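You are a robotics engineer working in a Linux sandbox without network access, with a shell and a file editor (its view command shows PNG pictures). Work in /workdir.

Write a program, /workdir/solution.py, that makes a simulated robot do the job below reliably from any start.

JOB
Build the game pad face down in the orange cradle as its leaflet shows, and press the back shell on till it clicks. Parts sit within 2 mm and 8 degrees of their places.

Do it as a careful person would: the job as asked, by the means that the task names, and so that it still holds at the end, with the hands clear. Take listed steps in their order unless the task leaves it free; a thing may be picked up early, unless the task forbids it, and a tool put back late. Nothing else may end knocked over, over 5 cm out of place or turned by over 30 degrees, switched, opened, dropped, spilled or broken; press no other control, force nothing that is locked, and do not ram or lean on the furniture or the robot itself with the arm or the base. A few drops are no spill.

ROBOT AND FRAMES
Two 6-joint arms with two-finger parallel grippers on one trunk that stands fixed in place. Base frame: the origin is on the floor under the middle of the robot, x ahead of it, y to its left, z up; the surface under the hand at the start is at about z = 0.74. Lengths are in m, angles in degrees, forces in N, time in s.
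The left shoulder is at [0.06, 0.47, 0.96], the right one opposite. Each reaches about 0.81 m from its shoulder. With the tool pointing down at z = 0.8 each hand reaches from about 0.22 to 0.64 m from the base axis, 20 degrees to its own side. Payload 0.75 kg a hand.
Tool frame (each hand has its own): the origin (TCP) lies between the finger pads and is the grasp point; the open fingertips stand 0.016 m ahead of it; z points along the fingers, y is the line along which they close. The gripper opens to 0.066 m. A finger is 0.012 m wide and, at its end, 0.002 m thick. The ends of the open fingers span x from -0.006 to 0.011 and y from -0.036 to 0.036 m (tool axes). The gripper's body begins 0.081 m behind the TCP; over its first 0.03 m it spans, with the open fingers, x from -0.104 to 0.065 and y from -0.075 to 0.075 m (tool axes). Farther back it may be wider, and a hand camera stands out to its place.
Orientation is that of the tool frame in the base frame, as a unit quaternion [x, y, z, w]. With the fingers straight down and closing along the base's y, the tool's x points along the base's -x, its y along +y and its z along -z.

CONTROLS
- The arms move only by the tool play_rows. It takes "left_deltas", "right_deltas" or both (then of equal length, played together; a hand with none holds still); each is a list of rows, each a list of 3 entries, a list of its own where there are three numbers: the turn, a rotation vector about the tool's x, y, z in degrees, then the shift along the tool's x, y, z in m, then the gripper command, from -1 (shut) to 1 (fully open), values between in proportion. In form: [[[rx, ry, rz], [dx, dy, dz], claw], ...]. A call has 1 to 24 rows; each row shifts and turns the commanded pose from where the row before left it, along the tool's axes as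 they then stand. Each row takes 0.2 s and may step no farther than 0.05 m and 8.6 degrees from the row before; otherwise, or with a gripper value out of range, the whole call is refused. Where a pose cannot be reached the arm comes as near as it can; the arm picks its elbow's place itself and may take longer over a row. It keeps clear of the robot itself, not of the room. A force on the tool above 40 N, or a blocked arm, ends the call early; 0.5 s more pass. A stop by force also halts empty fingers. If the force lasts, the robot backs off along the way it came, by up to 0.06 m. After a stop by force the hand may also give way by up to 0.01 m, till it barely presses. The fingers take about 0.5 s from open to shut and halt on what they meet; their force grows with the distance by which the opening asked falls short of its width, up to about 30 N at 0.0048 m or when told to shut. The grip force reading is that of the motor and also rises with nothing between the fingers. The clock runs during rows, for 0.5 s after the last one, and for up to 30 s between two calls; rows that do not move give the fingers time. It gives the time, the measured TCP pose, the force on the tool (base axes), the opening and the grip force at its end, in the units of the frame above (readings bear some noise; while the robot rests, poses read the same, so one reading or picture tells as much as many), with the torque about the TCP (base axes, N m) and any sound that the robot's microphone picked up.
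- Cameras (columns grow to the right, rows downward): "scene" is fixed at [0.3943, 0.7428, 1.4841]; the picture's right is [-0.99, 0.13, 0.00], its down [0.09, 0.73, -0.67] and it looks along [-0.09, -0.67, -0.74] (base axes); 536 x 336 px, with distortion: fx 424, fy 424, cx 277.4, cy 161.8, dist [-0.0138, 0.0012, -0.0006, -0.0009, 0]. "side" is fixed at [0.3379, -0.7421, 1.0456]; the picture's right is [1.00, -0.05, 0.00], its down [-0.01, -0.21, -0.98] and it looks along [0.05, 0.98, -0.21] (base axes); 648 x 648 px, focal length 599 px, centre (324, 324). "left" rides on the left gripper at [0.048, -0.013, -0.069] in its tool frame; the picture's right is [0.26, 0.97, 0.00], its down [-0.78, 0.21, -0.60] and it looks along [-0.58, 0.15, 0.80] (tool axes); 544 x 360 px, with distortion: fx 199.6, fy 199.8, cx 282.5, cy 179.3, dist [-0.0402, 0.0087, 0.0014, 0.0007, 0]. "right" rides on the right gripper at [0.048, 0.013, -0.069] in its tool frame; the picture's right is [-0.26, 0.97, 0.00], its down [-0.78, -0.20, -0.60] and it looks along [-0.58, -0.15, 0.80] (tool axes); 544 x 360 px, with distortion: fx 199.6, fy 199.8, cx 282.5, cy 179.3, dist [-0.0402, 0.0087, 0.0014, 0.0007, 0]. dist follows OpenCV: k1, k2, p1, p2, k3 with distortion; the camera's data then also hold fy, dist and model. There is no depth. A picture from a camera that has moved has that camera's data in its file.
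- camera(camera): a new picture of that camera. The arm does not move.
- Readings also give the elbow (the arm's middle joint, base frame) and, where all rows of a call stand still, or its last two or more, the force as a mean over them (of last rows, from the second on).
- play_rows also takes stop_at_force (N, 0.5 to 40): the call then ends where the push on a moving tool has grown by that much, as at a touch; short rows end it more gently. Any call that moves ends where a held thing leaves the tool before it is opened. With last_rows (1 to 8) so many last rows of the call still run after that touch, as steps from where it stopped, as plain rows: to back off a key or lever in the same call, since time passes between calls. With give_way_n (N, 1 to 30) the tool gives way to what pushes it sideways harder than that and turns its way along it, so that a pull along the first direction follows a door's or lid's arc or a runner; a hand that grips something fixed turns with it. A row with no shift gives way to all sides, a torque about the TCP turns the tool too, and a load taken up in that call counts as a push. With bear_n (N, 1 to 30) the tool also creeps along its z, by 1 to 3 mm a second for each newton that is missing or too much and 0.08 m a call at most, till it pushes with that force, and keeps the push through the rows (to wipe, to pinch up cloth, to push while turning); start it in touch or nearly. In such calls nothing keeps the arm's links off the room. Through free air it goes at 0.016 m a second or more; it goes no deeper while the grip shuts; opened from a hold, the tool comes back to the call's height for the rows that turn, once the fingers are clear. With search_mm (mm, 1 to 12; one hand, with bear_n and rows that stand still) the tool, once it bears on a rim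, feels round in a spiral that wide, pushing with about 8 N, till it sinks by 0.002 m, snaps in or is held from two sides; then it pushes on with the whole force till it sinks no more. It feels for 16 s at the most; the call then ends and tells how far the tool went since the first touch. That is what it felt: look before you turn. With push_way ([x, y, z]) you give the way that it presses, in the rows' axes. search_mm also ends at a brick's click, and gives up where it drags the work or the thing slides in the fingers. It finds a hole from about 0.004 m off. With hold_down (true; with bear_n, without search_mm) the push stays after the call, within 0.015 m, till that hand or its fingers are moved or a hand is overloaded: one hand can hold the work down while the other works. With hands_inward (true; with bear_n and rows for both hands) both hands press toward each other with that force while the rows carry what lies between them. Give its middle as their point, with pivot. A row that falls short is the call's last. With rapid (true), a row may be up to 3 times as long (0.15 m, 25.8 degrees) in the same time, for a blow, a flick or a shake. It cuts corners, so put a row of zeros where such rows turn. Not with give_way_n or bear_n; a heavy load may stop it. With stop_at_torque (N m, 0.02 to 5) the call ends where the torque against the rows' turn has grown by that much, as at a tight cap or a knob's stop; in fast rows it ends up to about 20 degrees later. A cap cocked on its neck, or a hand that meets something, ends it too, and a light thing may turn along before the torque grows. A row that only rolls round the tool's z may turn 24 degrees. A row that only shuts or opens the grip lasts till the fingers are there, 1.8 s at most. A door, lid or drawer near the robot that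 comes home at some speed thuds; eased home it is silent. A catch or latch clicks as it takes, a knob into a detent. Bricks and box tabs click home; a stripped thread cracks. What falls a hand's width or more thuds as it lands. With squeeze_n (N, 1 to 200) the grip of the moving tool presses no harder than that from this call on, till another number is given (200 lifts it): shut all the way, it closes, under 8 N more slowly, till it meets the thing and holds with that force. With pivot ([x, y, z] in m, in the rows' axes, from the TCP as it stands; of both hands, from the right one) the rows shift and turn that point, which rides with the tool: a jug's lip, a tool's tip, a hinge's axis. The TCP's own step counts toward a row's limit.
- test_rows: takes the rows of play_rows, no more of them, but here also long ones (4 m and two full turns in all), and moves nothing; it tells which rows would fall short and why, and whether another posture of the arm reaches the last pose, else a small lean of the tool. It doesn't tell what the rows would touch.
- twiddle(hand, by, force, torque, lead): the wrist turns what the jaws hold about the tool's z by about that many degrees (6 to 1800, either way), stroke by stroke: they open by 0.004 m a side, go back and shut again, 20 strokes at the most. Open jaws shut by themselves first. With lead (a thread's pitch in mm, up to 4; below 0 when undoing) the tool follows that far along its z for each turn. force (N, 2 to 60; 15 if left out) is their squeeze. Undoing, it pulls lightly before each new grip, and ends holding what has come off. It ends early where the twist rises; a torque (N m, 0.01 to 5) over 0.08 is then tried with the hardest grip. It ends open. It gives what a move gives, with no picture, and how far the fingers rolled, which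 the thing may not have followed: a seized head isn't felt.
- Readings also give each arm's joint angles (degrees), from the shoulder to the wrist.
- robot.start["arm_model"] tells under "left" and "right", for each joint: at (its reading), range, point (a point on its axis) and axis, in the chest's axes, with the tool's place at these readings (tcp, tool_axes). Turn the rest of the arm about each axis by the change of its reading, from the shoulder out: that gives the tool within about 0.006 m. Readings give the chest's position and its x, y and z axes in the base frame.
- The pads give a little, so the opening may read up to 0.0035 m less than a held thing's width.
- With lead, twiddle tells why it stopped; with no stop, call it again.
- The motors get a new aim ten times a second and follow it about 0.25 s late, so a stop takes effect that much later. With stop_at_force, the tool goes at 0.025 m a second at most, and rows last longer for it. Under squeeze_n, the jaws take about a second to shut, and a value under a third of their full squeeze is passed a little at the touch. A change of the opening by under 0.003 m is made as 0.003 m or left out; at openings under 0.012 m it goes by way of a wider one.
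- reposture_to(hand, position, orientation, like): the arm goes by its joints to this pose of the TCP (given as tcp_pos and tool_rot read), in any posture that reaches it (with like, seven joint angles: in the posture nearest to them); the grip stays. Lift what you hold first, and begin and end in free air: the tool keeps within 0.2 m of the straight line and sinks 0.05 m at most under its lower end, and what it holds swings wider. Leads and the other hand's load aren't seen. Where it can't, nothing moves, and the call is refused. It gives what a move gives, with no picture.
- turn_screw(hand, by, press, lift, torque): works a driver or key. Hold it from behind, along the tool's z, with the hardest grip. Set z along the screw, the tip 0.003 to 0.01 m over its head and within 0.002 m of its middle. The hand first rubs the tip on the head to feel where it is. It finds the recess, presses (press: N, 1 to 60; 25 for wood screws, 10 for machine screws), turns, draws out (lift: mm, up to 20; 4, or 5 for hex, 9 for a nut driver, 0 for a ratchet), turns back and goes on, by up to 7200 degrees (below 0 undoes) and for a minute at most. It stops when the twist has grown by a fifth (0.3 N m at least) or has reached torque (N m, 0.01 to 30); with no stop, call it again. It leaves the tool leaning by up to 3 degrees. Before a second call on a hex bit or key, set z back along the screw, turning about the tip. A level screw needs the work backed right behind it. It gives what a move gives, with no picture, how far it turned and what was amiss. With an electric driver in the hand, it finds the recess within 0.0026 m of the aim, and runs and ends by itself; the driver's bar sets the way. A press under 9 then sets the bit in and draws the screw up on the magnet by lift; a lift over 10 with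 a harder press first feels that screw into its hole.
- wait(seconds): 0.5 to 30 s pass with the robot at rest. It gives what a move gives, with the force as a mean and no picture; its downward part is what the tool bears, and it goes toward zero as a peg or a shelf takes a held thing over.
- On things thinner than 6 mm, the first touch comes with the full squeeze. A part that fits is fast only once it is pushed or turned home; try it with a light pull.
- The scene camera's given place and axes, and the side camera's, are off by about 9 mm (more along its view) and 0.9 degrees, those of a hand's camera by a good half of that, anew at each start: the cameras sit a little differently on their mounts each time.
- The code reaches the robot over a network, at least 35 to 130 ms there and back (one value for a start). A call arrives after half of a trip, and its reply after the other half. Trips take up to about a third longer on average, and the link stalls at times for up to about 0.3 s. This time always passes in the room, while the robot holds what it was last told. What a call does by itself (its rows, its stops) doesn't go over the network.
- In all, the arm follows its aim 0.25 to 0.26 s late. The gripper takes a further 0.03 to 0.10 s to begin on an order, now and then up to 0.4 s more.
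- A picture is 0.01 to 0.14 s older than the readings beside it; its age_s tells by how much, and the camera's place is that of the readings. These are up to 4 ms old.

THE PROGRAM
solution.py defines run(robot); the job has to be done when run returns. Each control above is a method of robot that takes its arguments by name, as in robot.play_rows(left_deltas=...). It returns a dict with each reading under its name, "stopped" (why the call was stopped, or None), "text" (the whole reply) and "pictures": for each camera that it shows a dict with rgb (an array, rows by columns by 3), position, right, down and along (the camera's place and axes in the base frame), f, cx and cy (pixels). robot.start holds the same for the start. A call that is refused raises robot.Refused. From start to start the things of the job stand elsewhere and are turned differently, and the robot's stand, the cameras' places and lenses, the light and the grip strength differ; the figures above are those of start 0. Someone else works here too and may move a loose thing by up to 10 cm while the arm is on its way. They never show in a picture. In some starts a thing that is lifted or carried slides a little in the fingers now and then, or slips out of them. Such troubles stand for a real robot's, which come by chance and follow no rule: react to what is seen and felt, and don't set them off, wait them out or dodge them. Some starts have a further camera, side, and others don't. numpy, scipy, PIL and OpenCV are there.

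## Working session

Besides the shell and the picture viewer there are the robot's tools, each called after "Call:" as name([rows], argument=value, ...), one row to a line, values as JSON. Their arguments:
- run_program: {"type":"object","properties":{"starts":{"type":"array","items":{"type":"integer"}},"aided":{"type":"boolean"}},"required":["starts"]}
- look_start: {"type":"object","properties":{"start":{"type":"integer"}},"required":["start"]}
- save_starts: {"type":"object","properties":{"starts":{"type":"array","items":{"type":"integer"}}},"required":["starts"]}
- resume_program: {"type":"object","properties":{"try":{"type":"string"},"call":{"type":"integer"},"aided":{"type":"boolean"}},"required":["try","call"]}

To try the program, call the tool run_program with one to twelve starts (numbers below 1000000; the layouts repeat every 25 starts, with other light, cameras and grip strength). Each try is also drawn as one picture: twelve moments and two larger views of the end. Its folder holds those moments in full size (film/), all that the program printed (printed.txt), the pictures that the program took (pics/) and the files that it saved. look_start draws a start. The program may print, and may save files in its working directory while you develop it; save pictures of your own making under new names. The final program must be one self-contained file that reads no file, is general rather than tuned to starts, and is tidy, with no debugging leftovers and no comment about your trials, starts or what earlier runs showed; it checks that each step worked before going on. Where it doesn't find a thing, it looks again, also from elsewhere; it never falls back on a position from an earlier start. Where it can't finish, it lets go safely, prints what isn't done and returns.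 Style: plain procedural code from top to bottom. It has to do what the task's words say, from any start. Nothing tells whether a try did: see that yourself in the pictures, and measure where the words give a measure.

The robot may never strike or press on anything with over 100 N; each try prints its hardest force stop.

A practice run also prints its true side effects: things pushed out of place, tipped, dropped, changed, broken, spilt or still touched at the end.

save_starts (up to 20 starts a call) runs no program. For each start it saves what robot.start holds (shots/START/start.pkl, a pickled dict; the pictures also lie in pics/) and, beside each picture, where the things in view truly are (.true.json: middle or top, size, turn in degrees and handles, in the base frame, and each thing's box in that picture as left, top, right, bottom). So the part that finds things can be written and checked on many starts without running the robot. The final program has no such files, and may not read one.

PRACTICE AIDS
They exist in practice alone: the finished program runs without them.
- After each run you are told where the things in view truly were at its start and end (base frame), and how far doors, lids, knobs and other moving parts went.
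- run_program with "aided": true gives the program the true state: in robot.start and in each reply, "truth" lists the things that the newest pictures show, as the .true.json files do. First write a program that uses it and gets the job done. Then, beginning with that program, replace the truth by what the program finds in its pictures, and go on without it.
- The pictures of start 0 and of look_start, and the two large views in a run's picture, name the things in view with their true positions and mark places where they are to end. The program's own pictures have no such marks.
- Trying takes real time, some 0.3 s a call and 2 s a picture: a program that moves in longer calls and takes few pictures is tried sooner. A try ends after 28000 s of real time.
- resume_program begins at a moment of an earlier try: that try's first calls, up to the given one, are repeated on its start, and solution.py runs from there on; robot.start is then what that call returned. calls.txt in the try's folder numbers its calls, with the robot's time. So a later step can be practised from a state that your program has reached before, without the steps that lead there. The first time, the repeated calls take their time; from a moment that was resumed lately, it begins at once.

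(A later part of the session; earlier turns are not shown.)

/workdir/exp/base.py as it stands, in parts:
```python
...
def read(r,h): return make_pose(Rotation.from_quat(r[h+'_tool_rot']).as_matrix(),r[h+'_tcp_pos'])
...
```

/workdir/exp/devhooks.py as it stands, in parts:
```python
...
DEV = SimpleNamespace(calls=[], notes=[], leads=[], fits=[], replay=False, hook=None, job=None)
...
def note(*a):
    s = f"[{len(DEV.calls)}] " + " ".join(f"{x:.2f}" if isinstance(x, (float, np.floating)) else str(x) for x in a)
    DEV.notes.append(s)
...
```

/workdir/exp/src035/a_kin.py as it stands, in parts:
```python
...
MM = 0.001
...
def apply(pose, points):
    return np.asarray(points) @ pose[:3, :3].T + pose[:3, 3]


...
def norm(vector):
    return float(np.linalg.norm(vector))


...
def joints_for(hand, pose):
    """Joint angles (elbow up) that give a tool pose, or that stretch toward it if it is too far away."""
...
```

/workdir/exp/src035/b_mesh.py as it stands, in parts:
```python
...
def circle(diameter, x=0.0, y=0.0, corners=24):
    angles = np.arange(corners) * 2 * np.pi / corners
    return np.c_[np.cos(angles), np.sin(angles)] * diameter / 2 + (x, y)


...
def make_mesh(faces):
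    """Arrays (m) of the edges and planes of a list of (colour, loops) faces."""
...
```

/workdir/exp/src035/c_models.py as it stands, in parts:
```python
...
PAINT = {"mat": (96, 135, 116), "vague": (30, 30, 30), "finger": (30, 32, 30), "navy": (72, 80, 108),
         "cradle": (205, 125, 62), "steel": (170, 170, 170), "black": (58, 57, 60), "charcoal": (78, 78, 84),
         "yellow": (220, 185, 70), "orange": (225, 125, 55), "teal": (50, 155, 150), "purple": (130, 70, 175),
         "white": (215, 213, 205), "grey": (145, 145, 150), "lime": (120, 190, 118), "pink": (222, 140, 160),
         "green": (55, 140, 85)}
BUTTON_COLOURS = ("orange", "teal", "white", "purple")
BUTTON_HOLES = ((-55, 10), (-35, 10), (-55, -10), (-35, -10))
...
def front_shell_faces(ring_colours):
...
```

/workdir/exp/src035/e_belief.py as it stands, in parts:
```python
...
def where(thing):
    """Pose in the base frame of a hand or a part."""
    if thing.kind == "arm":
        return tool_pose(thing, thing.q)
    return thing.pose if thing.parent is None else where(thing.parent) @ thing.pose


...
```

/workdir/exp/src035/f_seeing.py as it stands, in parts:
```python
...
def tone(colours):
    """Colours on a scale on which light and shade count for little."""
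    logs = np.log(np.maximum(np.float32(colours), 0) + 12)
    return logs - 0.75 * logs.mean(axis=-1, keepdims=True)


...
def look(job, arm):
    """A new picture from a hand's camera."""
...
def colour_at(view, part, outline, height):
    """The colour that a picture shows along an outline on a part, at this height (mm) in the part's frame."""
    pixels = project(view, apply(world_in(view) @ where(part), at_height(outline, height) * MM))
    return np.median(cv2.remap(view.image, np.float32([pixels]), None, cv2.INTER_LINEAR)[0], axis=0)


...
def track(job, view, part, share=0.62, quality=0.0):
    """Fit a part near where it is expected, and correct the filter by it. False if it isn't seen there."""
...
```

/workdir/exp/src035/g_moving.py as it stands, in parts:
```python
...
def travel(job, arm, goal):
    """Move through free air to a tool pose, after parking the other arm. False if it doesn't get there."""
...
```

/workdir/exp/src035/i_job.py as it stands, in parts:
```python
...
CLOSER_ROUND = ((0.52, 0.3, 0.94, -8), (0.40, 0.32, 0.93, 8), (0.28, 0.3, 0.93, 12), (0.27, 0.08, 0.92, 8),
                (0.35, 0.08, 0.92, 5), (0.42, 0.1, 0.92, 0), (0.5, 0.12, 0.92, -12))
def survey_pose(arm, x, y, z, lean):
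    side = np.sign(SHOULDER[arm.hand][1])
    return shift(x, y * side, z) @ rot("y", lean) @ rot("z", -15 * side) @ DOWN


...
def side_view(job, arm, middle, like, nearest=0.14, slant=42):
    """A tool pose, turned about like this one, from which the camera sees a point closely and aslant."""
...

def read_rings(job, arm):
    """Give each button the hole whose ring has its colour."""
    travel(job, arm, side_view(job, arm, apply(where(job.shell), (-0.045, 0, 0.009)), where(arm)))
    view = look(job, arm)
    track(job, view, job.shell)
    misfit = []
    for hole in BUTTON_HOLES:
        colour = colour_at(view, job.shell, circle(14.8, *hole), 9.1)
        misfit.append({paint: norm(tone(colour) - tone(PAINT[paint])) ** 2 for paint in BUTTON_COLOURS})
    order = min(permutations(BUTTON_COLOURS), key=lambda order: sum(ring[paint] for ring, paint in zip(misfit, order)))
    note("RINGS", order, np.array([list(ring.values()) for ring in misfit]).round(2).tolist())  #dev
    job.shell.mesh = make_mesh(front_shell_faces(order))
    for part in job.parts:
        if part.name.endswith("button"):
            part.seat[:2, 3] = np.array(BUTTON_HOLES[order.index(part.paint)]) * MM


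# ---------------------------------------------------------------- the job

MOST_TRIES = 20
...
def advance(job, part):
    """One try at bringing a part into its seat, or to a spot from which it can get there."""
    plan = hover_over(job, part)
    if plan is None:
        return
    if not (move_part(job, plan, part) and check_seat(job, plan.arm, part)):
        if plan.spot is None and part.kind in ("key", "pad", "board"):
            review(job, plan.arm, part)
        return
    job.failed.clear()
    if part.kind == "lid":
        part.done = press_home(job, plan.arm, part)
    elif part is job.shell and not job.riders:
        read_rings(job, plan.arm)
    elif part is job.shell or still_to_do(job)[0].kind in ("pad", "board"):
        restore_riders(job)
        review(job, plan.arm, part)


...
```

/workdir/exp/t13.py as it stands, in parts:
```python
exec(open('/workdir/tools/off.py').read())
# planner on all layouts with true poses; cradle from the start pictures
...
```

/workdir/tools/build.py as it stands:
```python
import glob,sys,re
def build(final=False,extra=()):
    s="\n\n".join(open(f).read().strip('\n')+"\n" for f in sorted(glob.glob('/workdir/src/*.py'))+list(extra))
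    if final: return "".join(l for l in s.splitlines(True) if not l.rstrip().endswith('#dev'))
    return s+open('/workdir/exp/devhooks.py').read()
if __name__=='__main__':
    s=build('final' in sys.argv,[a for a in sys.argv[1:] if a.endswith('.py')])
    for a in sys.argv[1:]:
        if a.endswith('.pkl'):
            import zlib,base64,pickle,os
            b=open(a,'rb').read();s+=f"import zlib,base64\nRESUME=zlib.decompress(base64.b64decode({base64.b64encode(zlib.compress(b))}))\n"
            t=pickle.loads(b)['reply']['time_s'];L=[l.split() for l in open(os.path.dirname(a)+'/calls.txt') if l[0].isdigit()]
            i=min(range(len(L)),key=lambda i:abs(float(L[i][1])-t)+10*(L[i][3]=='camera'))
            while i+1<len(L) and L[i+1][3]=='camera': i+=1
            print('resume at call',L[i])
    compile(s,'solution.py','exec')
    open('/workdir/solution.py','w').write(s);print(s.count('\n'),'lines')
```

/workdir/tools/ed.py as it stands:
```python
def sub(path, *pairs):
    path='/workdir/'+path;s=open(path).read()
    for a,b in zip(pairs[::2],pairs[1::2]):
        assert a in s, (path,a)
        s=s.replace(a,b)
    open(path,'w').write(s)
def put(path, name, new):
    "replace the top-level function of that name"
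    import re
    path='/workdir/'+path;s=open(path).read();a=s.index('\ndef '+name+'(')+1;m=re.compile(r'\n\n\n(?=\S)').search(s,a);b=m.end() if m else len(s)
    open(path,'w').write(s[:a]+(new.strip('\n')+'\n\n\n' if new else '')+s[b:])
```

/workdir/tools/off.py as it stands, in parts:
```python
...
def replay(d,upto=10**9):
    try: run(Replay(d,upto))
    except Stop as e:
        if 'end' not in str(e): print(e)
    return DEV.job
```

View /workdir/v/rings25.png

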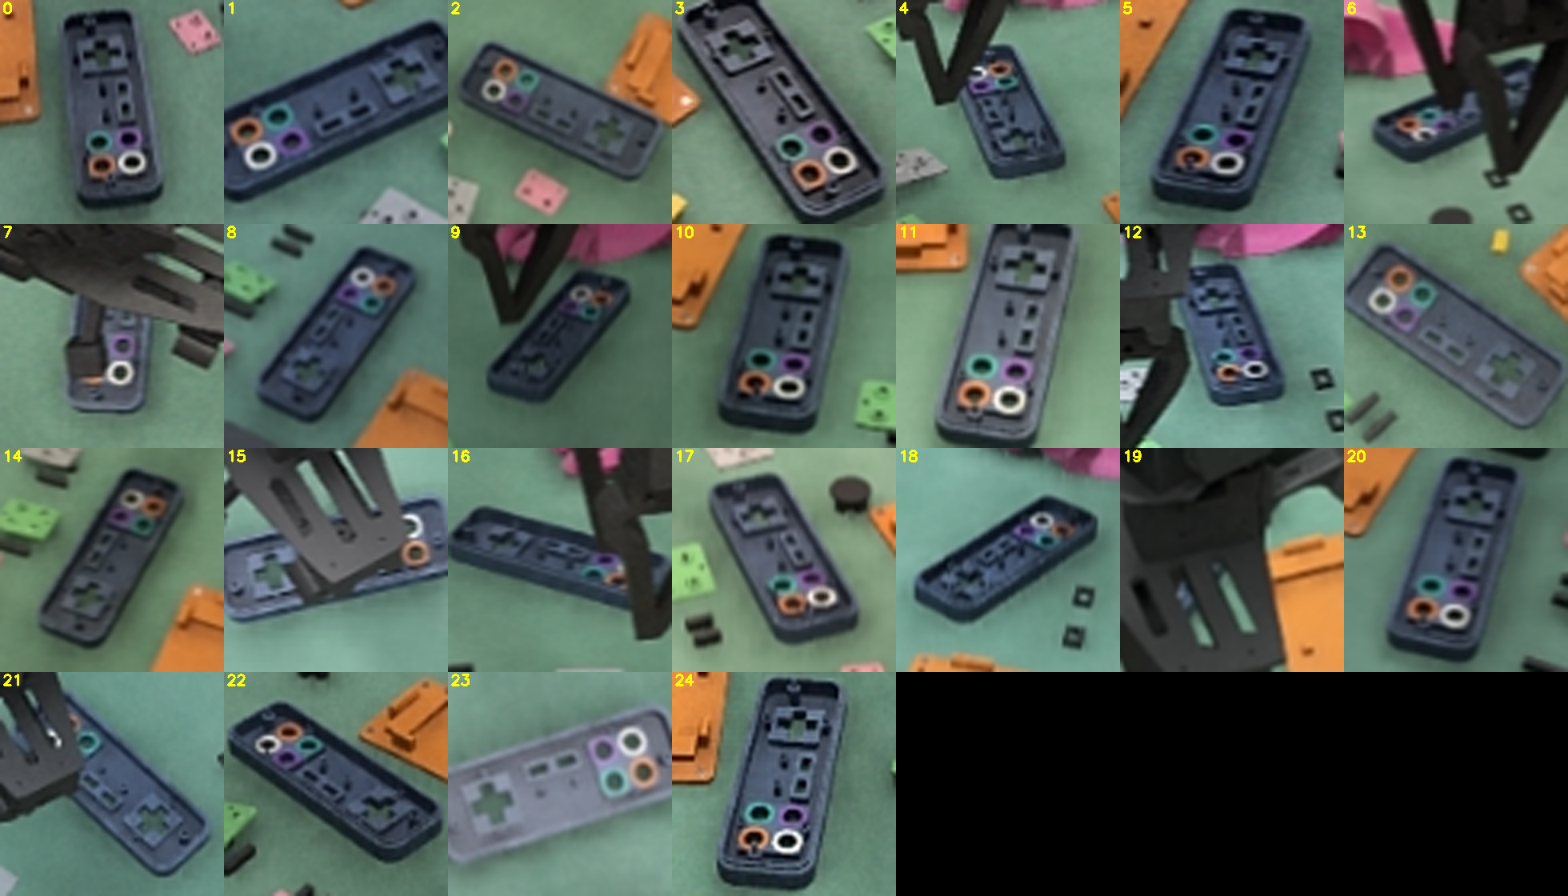

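```bash
cd /workdir && export OMP_NUM_THREADS=1 OPENBLAS_NUM_THREADS=1 && python tools/see.py 034_start424 v/a.png 2 600 40 42 && cat tools/off.py | head -60
```

```text
import sys,pickle,time,json,glob
sys.path.insert(0,'/workdir/tools')
import build as _b, truth as _t
_src=_b.build();open('/tmp/sol.py','w').write(_src)
exec(compile(_src,'/tmp/sol.py','exec'))
DEV.replay=True
def overlay(view,bodies,owner=None,margin=20,gam=.7):
    c,s=window_for(view,bodies,owner,margin) if owner is not None else (np.zeros(2,int),view.size)
    z=4 if s.max()<150 else 2 if s.max()<400 else 1
    d=render(view,bodies,c,s,z);im=np.clip(cut_out(view,c,s),0,255)
    im=cv2.resize((255*(im/255)**gam).astype('u1'),None,fx=z,fy=z,interpolation=cv2.INTER_CUBIC)
    n=d.normal[d.face];pa=d.paint[d.face];e=np.zeros(d.face.shape,bool)
    e[1:]|=(np.abs(n[1:]-n[:-1]).sum(2)>.62)|(pa[1:]!=pa[:-1])|(np.abs(d.near[1:]-d.near[:-1])>.3);e[:,1:]|=(np.abs(n[:,1:]-n[:,:-1]).sum(2)>.62)|(pa[:,1:]!=pa[:,:-1])|(np.abs(d.near[:,1:]-d.near[:,:-1])>.3)
    im[e]=im[e]*.45+np.array([255,0,0])*.55
    return im[:,:,::-1].copy()
def sheet(ims,out,cols,w,labels=None):
    h=int(w*np.median([i.shape[0]/i.shape[1] for i in ims]));o=[]
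    for n,i in enumerate(ims):
        k=min(w/i.shape[1],h/i.shape[0]);i=cv2.resize(i,None,fx=k,fy=k,interpolation=cv2.INTER_AREA if k<1 else cv2.INTER_LINEAR)[:h,:w]
        o.append(np.pad(i,((0,h-i.shape[0]),(0,w-i.shape[1]),(0,0))))
        if labels: cv2.putText(o[-1],str(labels[n]),(2,12),0,.42,(0,255,255),1)
    while len(o)%cols:o.append(o[0]*0)
    cv2.imwrite(out,np.vstack([np.hstack(o[i:i+cols]) for i in range(0,len(o),cols)]))
class Stop(BaseException): pass
class Replay:
    class Refused(Exception): pass
    def __init__(s,d,upto=10**9):
        s.L=pickle.load(open(glob.glob(f'/workdir/runs/{d}*/log.pkl')[0] if '_' not in d else f'/workdir/runs/{d}/log.pkl','rb'));s.start=s.L['start'];s.i=0;s.upto=upto
        globals()['RESUME']=s.L.get('resume')
        DEV.calls.clear();DEV.notes.clear();DEV.fits.clear();DEV.leads.clear()
    def __getattr__(s,name):
        def f(**kw):
            if s.i>=min(s.upto,len(s.L['calls'])): raise Stop('end')
            n,k,r=s.L['calls'][s.i];s.i+=1
            if n!=name: raise Stop(f'diverged at {s.i}: {n} vs {name}')
            if isinstance(r,str): raise s.Refused(r)
            r=dict(r)
            if r.get('pictures'): r['pictures']={k:{**p,'rgb':cv2.imdecode(p['rgb'],1)} for k,p in r['pictures'].items()}
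            return r
        return f
def replay(d,upto=10**9):
    try: run(Replay(d,upto))
    except Stop as e:
        if 'end' not in str(e): print(e)
    return DEV.job
```

View /workdir/v/a.png

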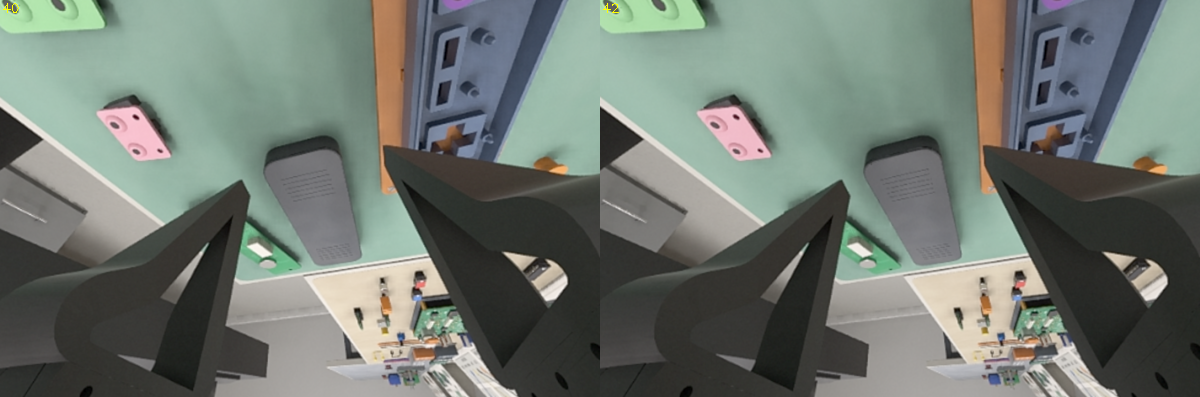

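```bash
cd /workdir && export OMP_NUM_THREADS=1 OPENBLAS_NUM_THREADS=1 && python - <<'E'
exec(open('tools/ed.py').read())
put('src/i_job.py','read_rings','''
def read_rings(job, arm):
    """Give each button the hole whose ring has its colour. False if no view shows all four rings."""
    for tried, like in enumerate([where(arm)] + [survey_pose(arm, *spot) for spot in CLOSER_ROUND[:-4:-1]]):
        travel(job, arm, side_view(job, arm, apply(where(job.shell), (-0.045, 0, 0.009)), like))
        view = look(job, arm)
        track(job, view, job.shell)
        rings = tone([colour_at(view, job.shell, circle(14.8, *hole), 9.1) for hole in BUTTON_HOLES])
        misfit, order = min((norm(rings - tone([PAINT[paint] for paint in paints])), paints)
                            for paints in permutations(BUTTON_COLOURS))
        note("RINGS", order, misfit, tried)  #dev
        if misfit < 1.1 + 0.2 * tried:
            job.shell.mesh = make_mesh(front_shell_faces(order))
            for part in job.parts:
                if part.name.endswith("button"):
                    part.seat[:2, 3] = np.array(BUTTON_HOLES[order.index(part.paint)]) * MM
            return True
    return False
''')
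sub('src/i_job.py','''        read_rings(job, plan.arm)''','''        part.done = read_rings(job, plan.arm)''')
E
python tools/build.py && python - <<'E'
exec(open('/workdir/tools/off.py').read())
job=replay('034_start424',42)
print([n for n in DEV.notes if 'RINGS' in n])
arm=[a for a in job.arms if not a.parked][0]
for spot in CLOSER_ROUND[:-4:-1]:
    like=survey_pose(arm,*spot);p=side_view(job,arm,apply(where(job.shell),(-0.045,0,0.009)),like);print(arm.hand,p is like,p[:3,3].round(3),joints_for(arm.hand,p).round())
E
```

```text
2164 lines
["[42] RINGS ('orange', 'purple', 'teal', 'white') 2.55 0"]
right False [ 0.51 -0.02  0.82] [ 51.  53.  54. -22.  54.  45.]
right False [ 0.51 -0.02  0.83] [ 51.  51.  60. -23.  47.  48.]
right False [ 0.5  -0.02  0.82] [ 50.  52.  56. -17.  51.  43.]
```

Call:
run_program(starts=[435,436,437,438,439,440,441,442,443,444,445,449], aided=true)

```text
start 435: the program ran to its end; ended at 624 s after 454 calls; force stops 0; side effects: none; picture: runs/035_start435/film.png
truly, at the start (base frame, m): front shell middle [0.365, 0.12, 0.752], turned -84.0 degrees; direction key middle [0.503, 0.241, 0.747], turned 47.0 degrees; pad button middle [0.547, -0.167, 0.747], turned 11.0 degrees; pad button middle [0.473, 0.186, 0.747], turned 175.0 degrees; pad button middle [0.538, -0.095, 0.747], turned -76.0 degrees; pad button middle [0.499, -0.12, 0.747], turned -124.0 degrees; menu key middle [0.56, 0.156, 0.747], turned -169.0 degrees; menu key middle [0.403, 0.353, 0.747], turned 153.0 degrees; direction contact pad middle [0.336, 0.258, 0.742], turned -112.0 degrees; button contact pad middle [0.286, 0.165, 0.742], turned -85.0 degrees; menu contact pad middle [0.255, 0.057, 0.747], turned -93.0 degrees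; pad circuit board middle [0.248, -0.063, 0.751], turned -88.0 degrees; back shell middle [0.358, -0.09, 0.748], turned 84.0 degrees; pink cloth middle [0.466, 0.483, 0.759], its own corners [[0.438, 0.444, 0.741], [0.393, 0.515, 0.76], [0.396, 0.457, 0.757], [0.597, 0.419, 0.757]], 23% lying open; clock oscillator middle [0.415, -0.275, 0.751], turned -90.0 degrees; leaflet middle [0.727, 0.084, 0.873], turned -100.0 degrees
truly, at the end (base frame, m): front shell middle [0.463, 0.035, 0.763], turned -90.0 degrees; direction key middle [0.463, -0.01, 0.755], turned -90.0 degrees; pad button middle [0.472, 0.091, 0.755], turned 153.0 degrees; pad button middle [0.472, 0.07, 0.755], turned 128.0 degrees; pad button middle [0.453, 0.09, 0.755], turned -47.0 degrees; pad button middle [0.453, 0.07, 0.755], turned -50.0 degrees; menu key middle [0.452, 0.045, 0.755], turned -90.0 degrees; menu key middle [0.452, 0.026, 0.755], turned -90.0 degrees; direction contact pad middle [0.463, -0.009, 0.765], turned 90.0 degrees; button contact pad middle [0.463, 0.08, 0.765], turned 89.0 degrees; menu contact pad middle [0.458, 0.036, 0.765], turned -91.0 degrees; pad circuit board middle [0.462, 0.036, 0.772], turned -90.0 degrees; back shell middle [0.463, 0.035, 0.774], turned 90.0 degrees; memory module middle [0.36, -0.435, 0.757], turned -90.0 degrees; memory module middle [0.415, -0.435, 0.757], turned -90.0 degrees; relay middle [0.415, -0.34, 0.758], turned -90.0 degrees
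The game pad is built and its back shell has clicked home.

start 436: the program ran to its end; ended at 551 s after 417 calls; force stops 0; side effects: none; picture: runs/035_start436/film.png
truly, at the start (base frame, m): front shell middle [0.394, 0.083, 0.752], turned -102.0 degrees; direction key middle [0.563, -0.011, 0.747], turned -137.0 degrees; pad button middle [0.583, -0.187, 0.747], turned -128.0 degrees; pad button middle [0.486, -0.212, 0.747], turned 83.0 degrees; pad button middle [0.539, -0.083, 0.747], turned -97.0 degrees; pad button middle [0.615, -0.277, 0.747], turned -32.0 degrees; menu key middle [0.525, -0.18, 0.747], turned -94.0 degrees; menu key middle [0.491, 0.07, 0.747], turned -114.0 degrees; direction contact pad middle [0.287, 0.16, 0.742], turned -76.0 degrees; button contact pad middle [0.249, 0.026, 0.748], turned -80.0 degrees; menu contact pad middle [0.266, -0.049, 0.75], turned -86.0 degrees; pad circuit board middle [0.268, -0.2, 0.753], turned -100.0 degrees; back shell middle [0.367, -0.147, 0.748], turned -82.0 degrees; clock oscillator middle [0.415, -0.375, 0.751], turned -90.0 degrees; program chip middle [0.47, -0.375, 0.749], turned -90.0 degrees; relay middle [0.415, -0.44, 0.758], turned -90.0 degrees
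truly, at the end (base frame, m): front shell middle [0.463, -0.065, 0.763], turned -90.0 degrees; direction key middle [0.463, -0.11, 0.755], turned -180.0 degrees; pad button middle [0.472, -0.011, 0.755], turned -112.0 degrees; pad button middle [0.473, -0.031, 0.755], turned -102.0 degrees; pad button middle [0.453, -0.01, 0.755], turned -91.0 degrees; pad button middle [0.453, -0.03, 0.755], turned -22.0 degrees; menu key middle [0.452, -0.056, 0.755], turned -90.0 degrees; menu key middle [0.452, -0.075, 0.755], turned -90.0 degrees; direction contact pad middle [0.462, -0.11, 0.765], turned -90.0 degrees; button contact pad middle [0.463, -0.02, 0.765], turned 90.0 degrees; menu contact pad middle [0.458, -0.066, 0.765], turned -89.0 degrees; pad circuit board middle [0.462, -0.065, 0.772], turned -90.0 degrees; back shell middle [0.463, -0.065, 0.774], turned 90.0 degrees; relay middle [0.415, -0.44, 0.758], turned -90.0 degrees; memory module middle [0.36, -0.535, 0.757], turned -90.0 degrees; clock oscillator middle [0.415, -0.375, 0.751], turned -90.0 degrees
The game pad is built and its back shell has clicked home.

start 437: the program ran to its end; ended at 551 s after 421 calls; force stops 0; side effects: none; picture: runs/035_start437/film.png
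truly, at the start (base frame, m): front shell middle [0.461, 0.302, 0.752], turned 92.0 degrees; direction key middle [0.541, -0.029, 0.747], turned -41.0 degrees; pad button middle [0.506, -0.112, 0.747], turned 167.0 degrees; pad button middle [0.354, 0.097, 0.747], turned 46.0 degrees; pad button middle [0.377, 0.048, 0.747], turned 2.0 degrees; pad button middle [0.274, -0.178, 0.747], turned 129.0 degrees; menu key middle [0.533, 0.126, 0.747], turned -149.0 degrees; menu key middle [0.441, -0.159, 0.747], turned -54.0 degrees; direction contact pad middle [0.383, 0.254, 0.742], turned -92.0 degrees; button contact pad middle [0.365, 0.176, 0.742], turned -54.0 degrees; menu contact pad middle [0.232, 0.035, 0.742], turned -91.0 degrees; pad circuit board middle [0.298, -0.056, 0.751], turned -92.0 degrees; back shell middle [0.37, -0.068, 0.748], turned -88.0 degrees; pink cloth middle [0.466, 0.483, 0.759], its own corners [[0.438, 0.444, 0.741], [0.393, 0.515, 0.76], [0.396, 0.457, 0.757], [0.597, 0.419, 0.757]], 23% lying open; clock oscillator middle [0.415, -0.275, 0.751], turned -90.0 degrees; leaflet middle [0.741, 0.075, 0.873], turned -84.0 degrees
truly, at the end (base frame, m): front shell middle [0.463, 0.035, 0.763], turned -90.0 degrees; direction key middle [0.462, -0.009, 0.755], turned -90.0 degrees; pad button middle [0.473, 0.091, 0.755], turned 51.0 degrees; pad button middle [0.473, 0.07, 0.755], turned 68.0 degrees; pad button middle [0.453, 0.091, 0.755], turned 11.0 degrees; pad button middle [0.453, 0.071, 0.755], turned -12.0 degrees; menu key middle [0.451, 0.026, 0.755], turned -90.0 degrees; menu key middle [0.451, 0.045, 0.755], turned 90.0 degrees; direction contact pad middle [0.463, -0.01, 0.765], turned 90.0 degrees; button contact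 pad middle [0.463, 0.08, 0.765], turned 90.0 degrees; menu contact pad middle [0.458, 0.035, 0.765], turned -89.0 degrees; pad circuit board middle [0.462, 0.035, 0.772], turned -90.0 degrees; back shell middle [0.463, 0.035, 0.774], turned -90.0 degrees; memory module middle [0.36, -0.435, 0.757], turned -90.0 degrees; memory module middle [0.415, -0.435, 0.757], turned -90.0 degrees; relay middle [0.415, -0.34, 0.758], turned -90.0 degrees
The game pad is built and its back shell has clicked home.

start 438: the program ran to its end; ended at 604 s after 438 calls; force stops 0; side effects: none; picture: runs/035_start438/film.png
truly, at the start (base frame, m): front shell middle [0.355, 0.13, 0.752], turned -79.0 degrees; direction key middle [0.358, 0.373, 0.747], turned -156.0 degrees; pad button middle [0.551, -0.134, 0.747], turned 45.0 degrees; pad button middle [0.54, 0.06, 0.747], turned -138.0 degrees; pad button middle [0.485, 0.223, 0.747], turned -123.0 degrees; pad button middle [0.483, -0.112, 0.747], turned 178.0 degrees; menu key middle [0.426, 0.156, 0.747], turned 35.0 degrees; menu key middle [0.48, 0.278, 0.747], turned 13.0 degrees; direction contact pad middle [0.358, 0.314, 0.742], turned -87.0 degrees; button contact pad middle [0.249, 0.161, 0.742], turned -90.0 degrees; menu contact pad middle [0.272, 0.038, 0.748], turned -80.0 degrees; pad circuit board middle [0.267, -0.093, 0.753], turned -85.0 degrees; back shell middle [0.374, -0.083, 0.748], turned -85.0 degrees; clock oscillator middle [0.415, -0.275, 0.751], turned -90.0 degrees; program chip middle [0.47, -0.275, 0.749], turned -90.0 degrees; relay middle [0.415, -0.34, 0.758], turned -90.0 degrees
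truly, at the end (base frame, m): front shell middle [0.463, 0.035, 0.763], turned -90.0 degrees; direction key middle [0.463, -0.009, 0.755], turned -90.0 degrees; pad button middle [0.473, 0.091, 0.755], turned -100.0 degrees; pad button middle [0.473, 0.071, 0.755], turned -141.0 degrees; pad button middle [0.453, 0.09, 0.755], turned -139.0 degrees; pad button middle [0.453, 0.07, 0.755], turned -122.0 degrees; menu key middle [0.452, 0.045, 0.755], turned 90.0 degrees; menu key middle [0.452, 0.026, 0.755], turned 90.0 degrees; direction contact pad middle [0.463, -0.01, 0.765], turned 90.0 degrees; button contact pad middle [0.463, 0.08, 0.765], turned -90.0 degrees; menu contact pad middle [0.458, 0.035, 0.765], turned -90.0 degrees; pad circuit board middle [0.463, 0.035, 0.772], turned -90.0 degrees; back shell middle [0.463, 0.035, 0.774], turned -90.0 degrees; memory module middle [0.36, -0.435, 0.757], turned -90.0 degrees; memory module middle [0.415, -0.435, 0.757], turned -90.0 degrees; relay middle [0.415, -0.34, 0.758], turned -90.0 degrees
The game pad is built and its back shell has clicked home.

start 439: the program ran to its end; ended at 616 s after 458 calls; force stops 0; side effects: none; picture: runs/035_start439/film.png
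truly, at the start (base frame, m): front shell middle [0.353, 0.037, 0.752], turned -94.0 degrees; direction key middle [0.367, 0.205, 0.747], turned -52.0 degrees; pad button middle [0.465, -0.236, 0.747], turned -170.0 degrees; pad button middle [0.551, 0.041, 0.747], turned 2.0 degrees; pad button middle [0.531, -0.226, 0.747], turned 50.0 degrees; pad button middle [0.515, -0.266, 0.747], turned -106.0 degrees; menu key middle [0.54, 0.243, 0.747], turned -14.0 degrees; menu key middle [0.223, -0.057, 0.747], turned -116.0 degrees; direction contact pad middle [0.26, 0.121, 0.748], turned -90.0 degrees; button contact pad middle [0.272, 0.045, 0.748], turned -87.0 degrees; menu contact pad middle [0.254, -0.011, 0.742], turned -88.0 degrees; pad circuit board middle [0.273, -0.18, 0.753], turned -90.0 degrees; back shell middle [0.352, -0.189, 0.748], turned -96.0 degrees; clock oscillator middle [0.415, -0.375, 0.751], turned -90.0 degrees; program chip middle [0.47, -0.375, 0.749], turned -90.0 degrees; pink cloth middle [0.466, 0.383, 0.759], its own corners [[0.438, 0.344, 0.741], [0.393, 0.415, 0.76], [0.396, 0.357, 0.757], [0.597, 0.319, 0.757]], 23% lying open
truly, at the end (base frame, m): front shell middle [0.463, -0.065, 0.763], turned -90.0 degrees; direction key middle [0.463, -0.11, 0.755], turned -89.0 degrees; pad button middle [0.473, -0.01, 0.755], turned 92.0 degrees; pad button middle [0.473, -0.03, 0.755], turned -45.0 degrees; pad button middle [0.453, -0.01, 0.755], turned -36.0 degrees; pad button middle [0.453, -0.03, 0.755], turned 28.0 degrees; menu key middle [0.452, -0.056, 0.755], turned -90.0 degrees; menu key middle [0.452, -0.074, 0.755], turned 89.0 degrees; direction contact pad middle [0.463, -0.11, 0.765], turned -90.0 degrees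; button contact pad middle [0.463, -0.02, 0.765], turned 90.0 degrees; menu contact pad middle [0.458, -0.065, 0.765], turned -90.0 degrees; pad circuit board middle [0.463, -0.065, 0.772], turned -90.0 degrees; back shell middle [0.463, -0.065, 0.774], turned 90.0 degrees; relay middle [0.415, -0.44, 0.758], turned -90.0 degrees; memory module middle [0.36, -0.535, 0.757], turned -90.0 degrees; clock oscillator middle [0.415, -0.375, 0.751], turned -90.0 degrees
The game pad is built and its back shell has clicked home.

start 440: the program ran to its end; ended at 601 s after 450 calls; force stops 0; side effects: none; picture: runs/035_start440/film.png
truly, at the start (base frame, m): front shell middle [0.391, 0.276, 0.752], turned 161.0 degrees; direction key middle [0.638, 0.055, 0.747], turned 26.0 degrees; pad button middle [0.662, -0.095, 0.747], turned -105.0 degrees; pad button middle [0.625, -0.122, 0.747], turned -149.0 degrees; pad button middle [0.657, -0.18, 0.747], turned 29.0 degrees; pad button middle [0.436, -0.212, 0.747], turned -136.0 degrees; menu key middle [0.491, 0.149, 0.747], turned -105.0 degrees; menu key middle [0.468, 0.187, 0.747], turned -153.0 degrees; direction contact pad middle [0.425, 0.133, 0.742], turned -67.0 degrees; button contact pad middle [0.411, 0.059, 0.742], turned -69.0 degrees; menu contact pad middle [0.321, 0.01, 0.75], turned -126.0 degrees; pad circuit board middle [0.313, -0.117, 0.753], turned -86.0 degrees; back shell middle [0.405, -0.069, 0.748], turned -94.0 degrees; clock oscillator middle [0.465, -0.325, 0.751], turned -90.0 degrees; program chip middle [0.52, -0.325, 0.749], turned -90.0 degrees; relay middle [0.465, -0.39, 0.758], turned -90.0 degrees
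truly, at the end (base frame, m): front shell middle [0.513, -0.015, 0.763], turned -90.0 degrees; direction key middle [0.513, -0.06, 0.755], turned -90.0 degrees; pad button middle [0.523, 0.04, 0.755], turned -53.0 degrees; pad button middle [0.523, 0.02, 0.755], turned -138.0 degrees; pad button middle [0.503, 0.04, 0.755], turned 56.0 degrees; pad button middle [0.503, 0.02, 0.755], turned 15.0 degrees; menu key middle [0.502, -0.006, 0.755], turned -90.0 degrees; menu key middle [0.502, -0.025, 0.755], turned -90.0 degrees; direction contact pad middle [0.513, -0.06, 0.765], turned -90.0 degrees; button contact pad middle [0.513, 0.03, 0.765], turned -90.0 degrees; menu contact pad middle [0.508, -0.015, 0.765], turned -90.0 degrees; pad circuit board middle [0.513, -0.015, 0.772], turned -90.0 degrees; back shell middle [0.513, -0.015, 0.774], turned -90.0 degrees; memory module middle [0.41, -0.485, 0.757], turned -90.0 degrees; relay middle [0.465, -0.39, 0.758], turned -90.0 degrees; memory module middle [0.465, -0.485, 0.757], turned -90.0 degrees
The game pad is built and its back shell has clicked home.

start 441: the program ran to its end; ended at 614 s after 451 calls; force stops 0; side effects: none; picture: runs/035_start441/film.png
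truly, at the start (base frame, m): front shell middle [0.417, 0.173, 0.752], turned 143.0 degrees; direction key middle [0.617, -0.079, 0.747], turned -121.0 degrees; pad button middle [0.592, -0.246, 0.747], turned 166.0 degrees; pad button middle [0.619, -0.162, 0.747], turned -44.0 degrees; pad button middle [0.284, -0.094, 0.747], turned -12.0 degrees; pad button middle [0.446, -0.299, 0.747], turned -87.0 degrees; menu key middle [0.427, -0.075, 0.747], turned -25.0 degrees; menu key middle [0.515, -0.243, 0.747], turned 105.0 degrees; direction contact pad middle [0.411, 0.026, 0.742], turned -101.0 degrees; button contact pad middle [0.331, -0.026, 0.75], turned -95.0 degrees; menu contact pad middle [0.323, -0.095, 0.75], turned -90.0 degrees; pad circuit board middle [0.317, -0.265, 0.753], turned -88.0 degrees; back shell middle [0.393, -0.209, 0.748], turned -90.0 degrees; clock oscillator middle [0.465, -0.425, 0.751], turned -90.0 degrees; program chip middle [0.52, -0.425, 0.749], turned -90.0 degrees; relay middle [0.465, -0.49, 0.758], turned -90.0 degrees
truly, at the end (base frame, m): front shell middle [0.513, -0.115, 0.763], turned -90.0 degrees; direction key middle [0.513, -0.16, 0.755], turned -180.0 degrees; pad button middle [0.522, -0.06, 0.755], turned 140.0 degrees; pad button middle [0.523, -0.08, 0.755], turned -31.0 degrees; pad button middle [0.503, -0.06, 0.755], turned -148.0 degrees; pad button middle [0.502, -0.08, 0.755], turned 11.0 degrees; menu key middle [0.502, -0.106, 0.755], turned 90.0 degrees; menu key middle [0.502, -0.125, 0.755], turned 90.0 degrees; direction contact pad middle [0.513, -0.16, 0.765], turned 90.0 degrees; button contact pad middle [0.513, -0.07, 0.765], turned 90.0 degrees; menu contact pad middle [0.508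, -0.116, 0.765], turned -89.0 degrees; pad circuit board middle [0.513, -0.115, 0.772], turned -90.0 degrees; back shell middle [0.513, -0.115, 0.774], turned 90.0 degrees; contact cleaner can middle [0.333, 0.565, 0.792], turned -90.0 degrees; clock oscillator middle [0.465, -0.425, 0.751], turned -90.0 degrees; relay middle [0.465, -0.49, 0.758], turned -90.0 degrees
The game pad is built and its back shell has clicked home.

start 442: the program ran to its end; ended at 655 s after 467 calls; force stops 0; side effects: none; picture: runs/035_start442/film.png
truly, at the start (base frame, m): front shell middle [0.345, 0.008, 0.752], turned 88.0 degrees; direction key middle [0.415, 0.051, 0.747], turned -64.0 degrees; pad button middle [0.554, 0.041, 0.747], turned 30.0 degrees; pad button middle [0.555, 0.004, 0.747], turned 176.0 degrees; pad button middle [0.261, -0.288, 0.747], turned 32.0 degrees; pad button middle [0.57, -0.041, 0.747], turned -125.0 degrees; menu key middle [0.47, 0.153, 0.747], turned 139.0 degrees; menu key middle [0.414, -0.083, 0.747], turned -144.0 degrees; direction contact pad middle [0.363, 0.147, 0.742], turned -88.0 degrees; button contact pad middle [0.271, 0.01, 0.749], turned -90.0 degrees; menu contact pad middle [0.35, -0.128, 0.742], turned -106.0 degrees; pad circuit board middle [0.26, -0.181, 0.753], turned -89.0 degrees; back shell middle [0.406, -0.232, 0.748], turned -150.0 degrees; clock oscillator middle [0.415, -0.375, 0.751], turned -90.0 degrees; program chip middle [0.47, -0.375, 0.749], turned -90.0 degrees; sound chip middle [0.525, -0.4, 0.749], turned -90.0 degrees
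truly, at the end (base frame, m): front shell middle [0.463, -0.065, 0.763], turned -90.0 degrees; direction key middle [0.463, -0.11, 0.755], turned -90.0 degrees; pad button middle [0.472, -0.011, 0.755], turned 44.0 degrees; pad button middle [0.472, -0.03, 0.755], turned 167.0 degrees; pad button middle [0.453, -0.01, 0.755], turned -176.0 degrees; pad button middle [0.452, -0.03, 0.755], turned -150.0 degrees; menu key middle [0.452, -0.075, 0.755], turned 90.0 degrees; menu key middle [0.452, -0.056, 0.755], turned -90.0 degrees; direction contact pad middle [0.462, -0.111, 0.765], turned -90.0 degrees; button contact pad middle [0.463, -0.02, 0.765], turned 90.0 degrees; menu contact pad middle [0.458, -0.066, 0.764], turned 90.0 degrees; pad circuit board middle [0.462, -0.065, 0.772], turned -90.0 degrees; back shell middle [0.463, -0.065, 0.774], turned 90.0 degrees; relay middle [0.415, -0.44, 0.758], turned -90.0 degrees; memory module middle [0.36, -0.535, 0.757], turned -90.0 degrees; clock oscillator middle [0.415, -0.375, 0.751], turned -90.0 degrees
The game pad is built and its back shell has clicked home.

start 443: the program ran to its end; ended at 612 s after 448 calls; force stops 0; side effects: none; picture: runs/035_start443/film.png
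truly, at the start (base frame, m): front shell middle [0.46, 0.216, 0.752], turned -118.0 degrees; direction key middle [0.583, 0.049, 0.747], turned -19.0 degrees; pad button middle [0.292, 0.0, 0.747], turned -74.0 degrees; pad button middle [0.609, -0.053, 0.747], turned 175.0 degrees; pad button middle [0.463, -0.205, 0.747], turned 166.0 degrees; pad button middle [0.497, -0.177, 0.747], turned 17.0 degrees; menu key middle [0.577, 0.161, 0.747], turned 21.0 degrees; menu key middle [0.52, -0.138, 0.747], turned -74.0 degrees; direction contact pad middle [0.321, 0.145, 0.742], turned -115.0 degrees; button contact pad middle [0.339, 0.061, 0.742], turned -74.0 degrees; menu contact pad middle [0.25, 0.087, 0.747], turned -110.0 degrees; pad circuit board middle [0.279, -0.114, 0.753], turned -101.0 degrees; back shell middle [0.375, -0.11, 0.748], turned -81.0 degrees; pink cloth middle [0.466, 0.433, 0.759], its own corners [[0.438, 0.394, 0.741], [0.393, 0.465, 0.76], [0.396, 0.407, 0.757], [0.597, 0.369, 0.757]], 23% lying open; clock oscillator middle [0.415, -0.325, 0.751], turned -90.0 degrees; relay middle [0.415, -0.39, 0.758], turned -90.0 degrees
truly, at the end (base frame, m): front shell middle [0.463, -0.015, 0.763], turned -90.0 degrees; direction key middle [0.463, -0.061, 0.755], turned 0.0 degrees; pad button middle [0.472, 0.04, 0.755], turned -93.0 degrees; pad button middle [0.473, 0.019, 0.755], turned 124.0 degrees; pad button middle [0.453, 0.04, 0.755], turned 52.0 degrees; pad button middle [0.452, 0.02, 0.755], turned 118.0 degrees; menu key middle [0.452, -0.025, 0.755], turned -89.0 degrees; menu key middle [0.451, -0.006, 0.755], turned -91.0 degrees; direction contact pad middle [0.463, -0.06, 0.765], turned 90.0 degrees; button contact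 pad middle [0.462, 0.03, 0.765], turned 91.0 degrees; menu contact pad middle [0.458, -0.016, 0.765], turned -90.0 degrees; pad circuit board middle [0.462, -0.015, 0.772], turned -90.0 degrees; back shell middle [0.463, -0.015, 0.774], turned -90.0 degrees; memory module middle [0.36, -0.485, 0.757], turned -90.0 degrees; relay middle [0.415, -0.39, 0.758], turned -90.0 degrees; memory module middle [0.415, -0.485, 0.757], turned -90.0 degrees
The game pad is built and its back shell has clicked home.

start 444: the program ran to its end; ended at 781 s after 551 calls; force stops 0; side effects: none; picture: runs/035_start444/film.png
truly, at the start (base frame, m): front shell middle [0.444, 0.005, 0.752], turned 45.0 degrees; direction key middle [0.54, 0.189, 0.747], turned -56.0 degrees; pad button middle [0.613, -0.128, 0.747], turned 52.0 degrees; pad button middle [0.53, -0.306, 0.747], turned 89.0 degrees; pad button middle [0.416, -0.142, 0.747], turned 2.0 degrees; pad button middle [0.487, -0.268, 0.747], turned -3.0 degrees; menu key middle [0.297, -0.008, 0.747], turned -2.0 degrees; menu key middle [0.582, -0.212, 0.747], turned 69.0 degrees; direction contact pad middle [0.375, 0.141, 0.742], turned -78.0 degrees; button contact pad middle [0.305, 0.034, 0.749], turned -94.0 degrees; menu contact pad middle [0.366, -0.111, 0.742], turned -96.0 degrees; pad circuit board middle [0.302, -0.21, 0.752], turned -94.0 degrees; back shell middle [0.406, -0.253, 0.748], turned -95.0 degrees; clock oscillator middle [0.465, -0.425, 0.751], turned -90.0 degrees; relay middle [0.465, -0.49, 0.758], turned -90.0 degrees; program chip middle [0.52, -0.425, 0.749], turned -90.0 degrees
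truly, at the end (base frame, m): front shell middle [0.513, -0.115, 0.763], turned -90.0 degrees; direction key middle [0.513, -0.16, 0.755], turned -90.0 degrees; pad button middle [0.522, -0.06, 0.755], turned 100.0 degrees; pad button middle [0.523, -0.08, 0.755], turned -145.0 degrees; pad button middle [0.503, -0.06, 0.755], turned -11.0 degrees; pad button middle [0.502, -0.08, 0.755], turned -85.0 degrees; menu key middle [0.501, -0.125, 0.755], turned -90.0 degrees; menu key middle [0.501, -0.106, 0.755], turned 90.0 degrees; direction contact pad middle [0.513, -0.161, 0.765], turned -90.0 degrees; button contact pad middle [0.513, -0.07, 0.765], turned 90.0 degrees; menu contact pad middle [0.508, -0.115, 0.765], turned -90.0 degrees; pad circuit board middle [0.512, -0.116, 0.772], turned -90.0 degrees; back shell middle [0.513, -0.115, 0.774], turned 90.0 degrees; contact cleaner can middle [0.333, 0.565, 0.792], turned -90.0 degrees; clock oscillator middle [0.465, -0.425, 0.751], turned -90.0 degrees; relay middle [0.465, -0.49, 0.758], turned -90.0 degrees
The game pad is built and its back shell has clicked home.

start 445: the program ran to its end; ended at 825 s after 583 calls; force stops 0; side effects: none; picture: runs/035_start445/film.png
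truly, at the start (base frame, m): front shell middle [0.405, 0.075, 0.752], turned -82.0 degrees; direction key middle [0.609, -0.013, 0.747], turned 116.0 degrees; pad button middle [0.36, -0.17, 0.747], turned 151.0 degrees; pad button middle [0.588, -0.166, 0.747], turned -76.0 degrees; pad button middle [0.59, 0.146, 0.747], turned 145.0 degrees; pad button middle [0.561, -0.215, 0.747], turned -72.0 degrees; menu key middle [0.61, 0.186, 0.747], turned -107.0 degrees; menu key middle [0.427, 0.274, 0.747], turned -78.0 degrees; direction contact pad middle [0.401, 0.22, 0.742], turned -65.0 degrees; button contact pad middle [0.299, 0.077, 0.748], turned -93.0 degrees; menu contact pad middle [0.33, 0.019, 0.749], turned -99.0 degrees; pad circuit board middle [0.298, -0.14, 0.751], turned -98.0 degrees; back shell middle [0.413, -0.12, 0.748], turned -90.0 degrees; clock oscillator middle [0.465, -0.325, 0.751], turned -90.0 degrees; program chip middle [0.52, -0.325, 0.749], turned -90.0 degrees; relay middle [0.465, -0.39, 0.758], turned -90.0 degrees
truly, at the end (base frame, m): front shell middle [0.513, -0.015, 0.763], turned -90.0 degrees; direction key middle [0.512, -0.06, 0.755], turned -90.0 degrees; pad button middle [0.523, 0.039, 0.755], turned -55.0 degrees; pad button middle [0.523, 0.02, 0.755], turned 46.0 degrees; pad button middle [0.503, 0.04, 0.755], turned 177.0 degrees; pad button middle [0.502, 0.019, 0.755], turned -179.0 degrees; menu key middle [0.502, -0.006, 0.755], turned -90.0 degrees; menu key middle [0.501, -0.025, 0.755], turned -91.0 degrees; direction contact pad middle [0.513, -0.06, 0.765], turned -90.0 degrees; button contact pad middle [0.512, 0.03, 0.765], turned 89.0 degrees; menu contact pad middle [0.508, -0.015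, 0.765], turned -90.0 degrees; pad circuit board middle [0.513, -0.015, 0.772], turned -90.0 degrees; back shell middle [0.513, -0.015, 0.774], turned 90.0 degrees; memory module middle [0.41, -0.485, 0.757], turned -90.0 degrees; relay middle [0.465, -0.39, 0.758], turned -90.0 degrees; memory module middle [0.465, -0.485, 0.757], turned -90.0 degrees
The game pad is built and its back shell has clicked home.

start 449: the program ran to its end; ended at 725 s after 516 calls; force stops 0; side effects: none; picture: runs/035_start449/film.png
truly, at the start (base frame, m): front shell middle [0.426, 0.033, 0.752], turned -96.0 degrees; direction key middle [0.54, 0.101, 0.747], turned 2.0 degrees; pad button middle [0.6, -0.168, 0.747], turned 75.0 degrees; pad button middle [0.542, -0.192, 0.747], turned -171.0 degrees; pad button middle [0.598, -0.029, 0.747], turned -54.0 degrees; pad button middle [0.614, 0.02, 0.747], turned -74.0 degrees; menu key middle [0.552, 0.22, 0.747], turned 107.0 degrees; menu key middle [0.465, 0.142, 0.747], turned 171.0 degrees; direction contact pad middle [0.318, 0.082, 0.748], turned -101.0 degrees; button contact pad middle [0.334, 0.018, 0.75], turned -103.0 degrees; menu contact pad middle [0.32, -0.054, 0.75], turned -100.0 degrees; pad circuit board middle [0.328, -0.2, 0.753], turned -79.0 degrees; back shell middle [0.414, -0.177, 0.748], turned -90.0 degrees; clock oscillator middle [0.465, -0.375, 0.751], turned -90.0 degrees; program chip middle [0.52, -0.375, 0.749], turned -90.0 degrees; relay middle [0.465, -0.44, 0.758], turned -90.0 degrees
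truly, at the end (base frame, m): front shell middle [0.513, -0.065, 0.763], turned -90.0 degrees; direction key middle [0.513, -0.111, 0.755], turned 0.0 degrees; pad button middle [0.523, -0.011, 0.755], turned 142.0 degrees; pad button middle [0.523, -0.031, 0.755], turned -92.0 degrees; pad button middle [0.503, -0.01, 0.755], turned -11.0 degrees; pad button middle [0.502, -0.03, 0.755], turned 121.0 degrees; menu key middle [0.501, -0.075, 0.755], turned -90.0 degrees; menu key middle [0.502, -0.056, 0.755], turned -89.0 degrees; direction contact pad middle [0.513, -0.11, 0.765], turned -90.0 degrees; button contact pad middle [0.513, -0.02, 0.765], turned -90.0 degrees; menu contact pad middle [0.508, -0.066, 0.765], turned -89.0 degrees; pad circuit board middle [0.513, -0.065, 0.772], turned -90.0 degrees; back shell middle [0.513, -0.065, 0.774], turned 90.0 degrees; memory module middle [0.41, -0.535, 0.757], turned -90.0 degrees; contact cleaner can middle [0.333, 0.615, 0.792], turned -90.0 degrees; relay middle [0.465, -0.44, 0.758], turned -90.0 degrees
The game pad is built and its back shell has clicked home.
```

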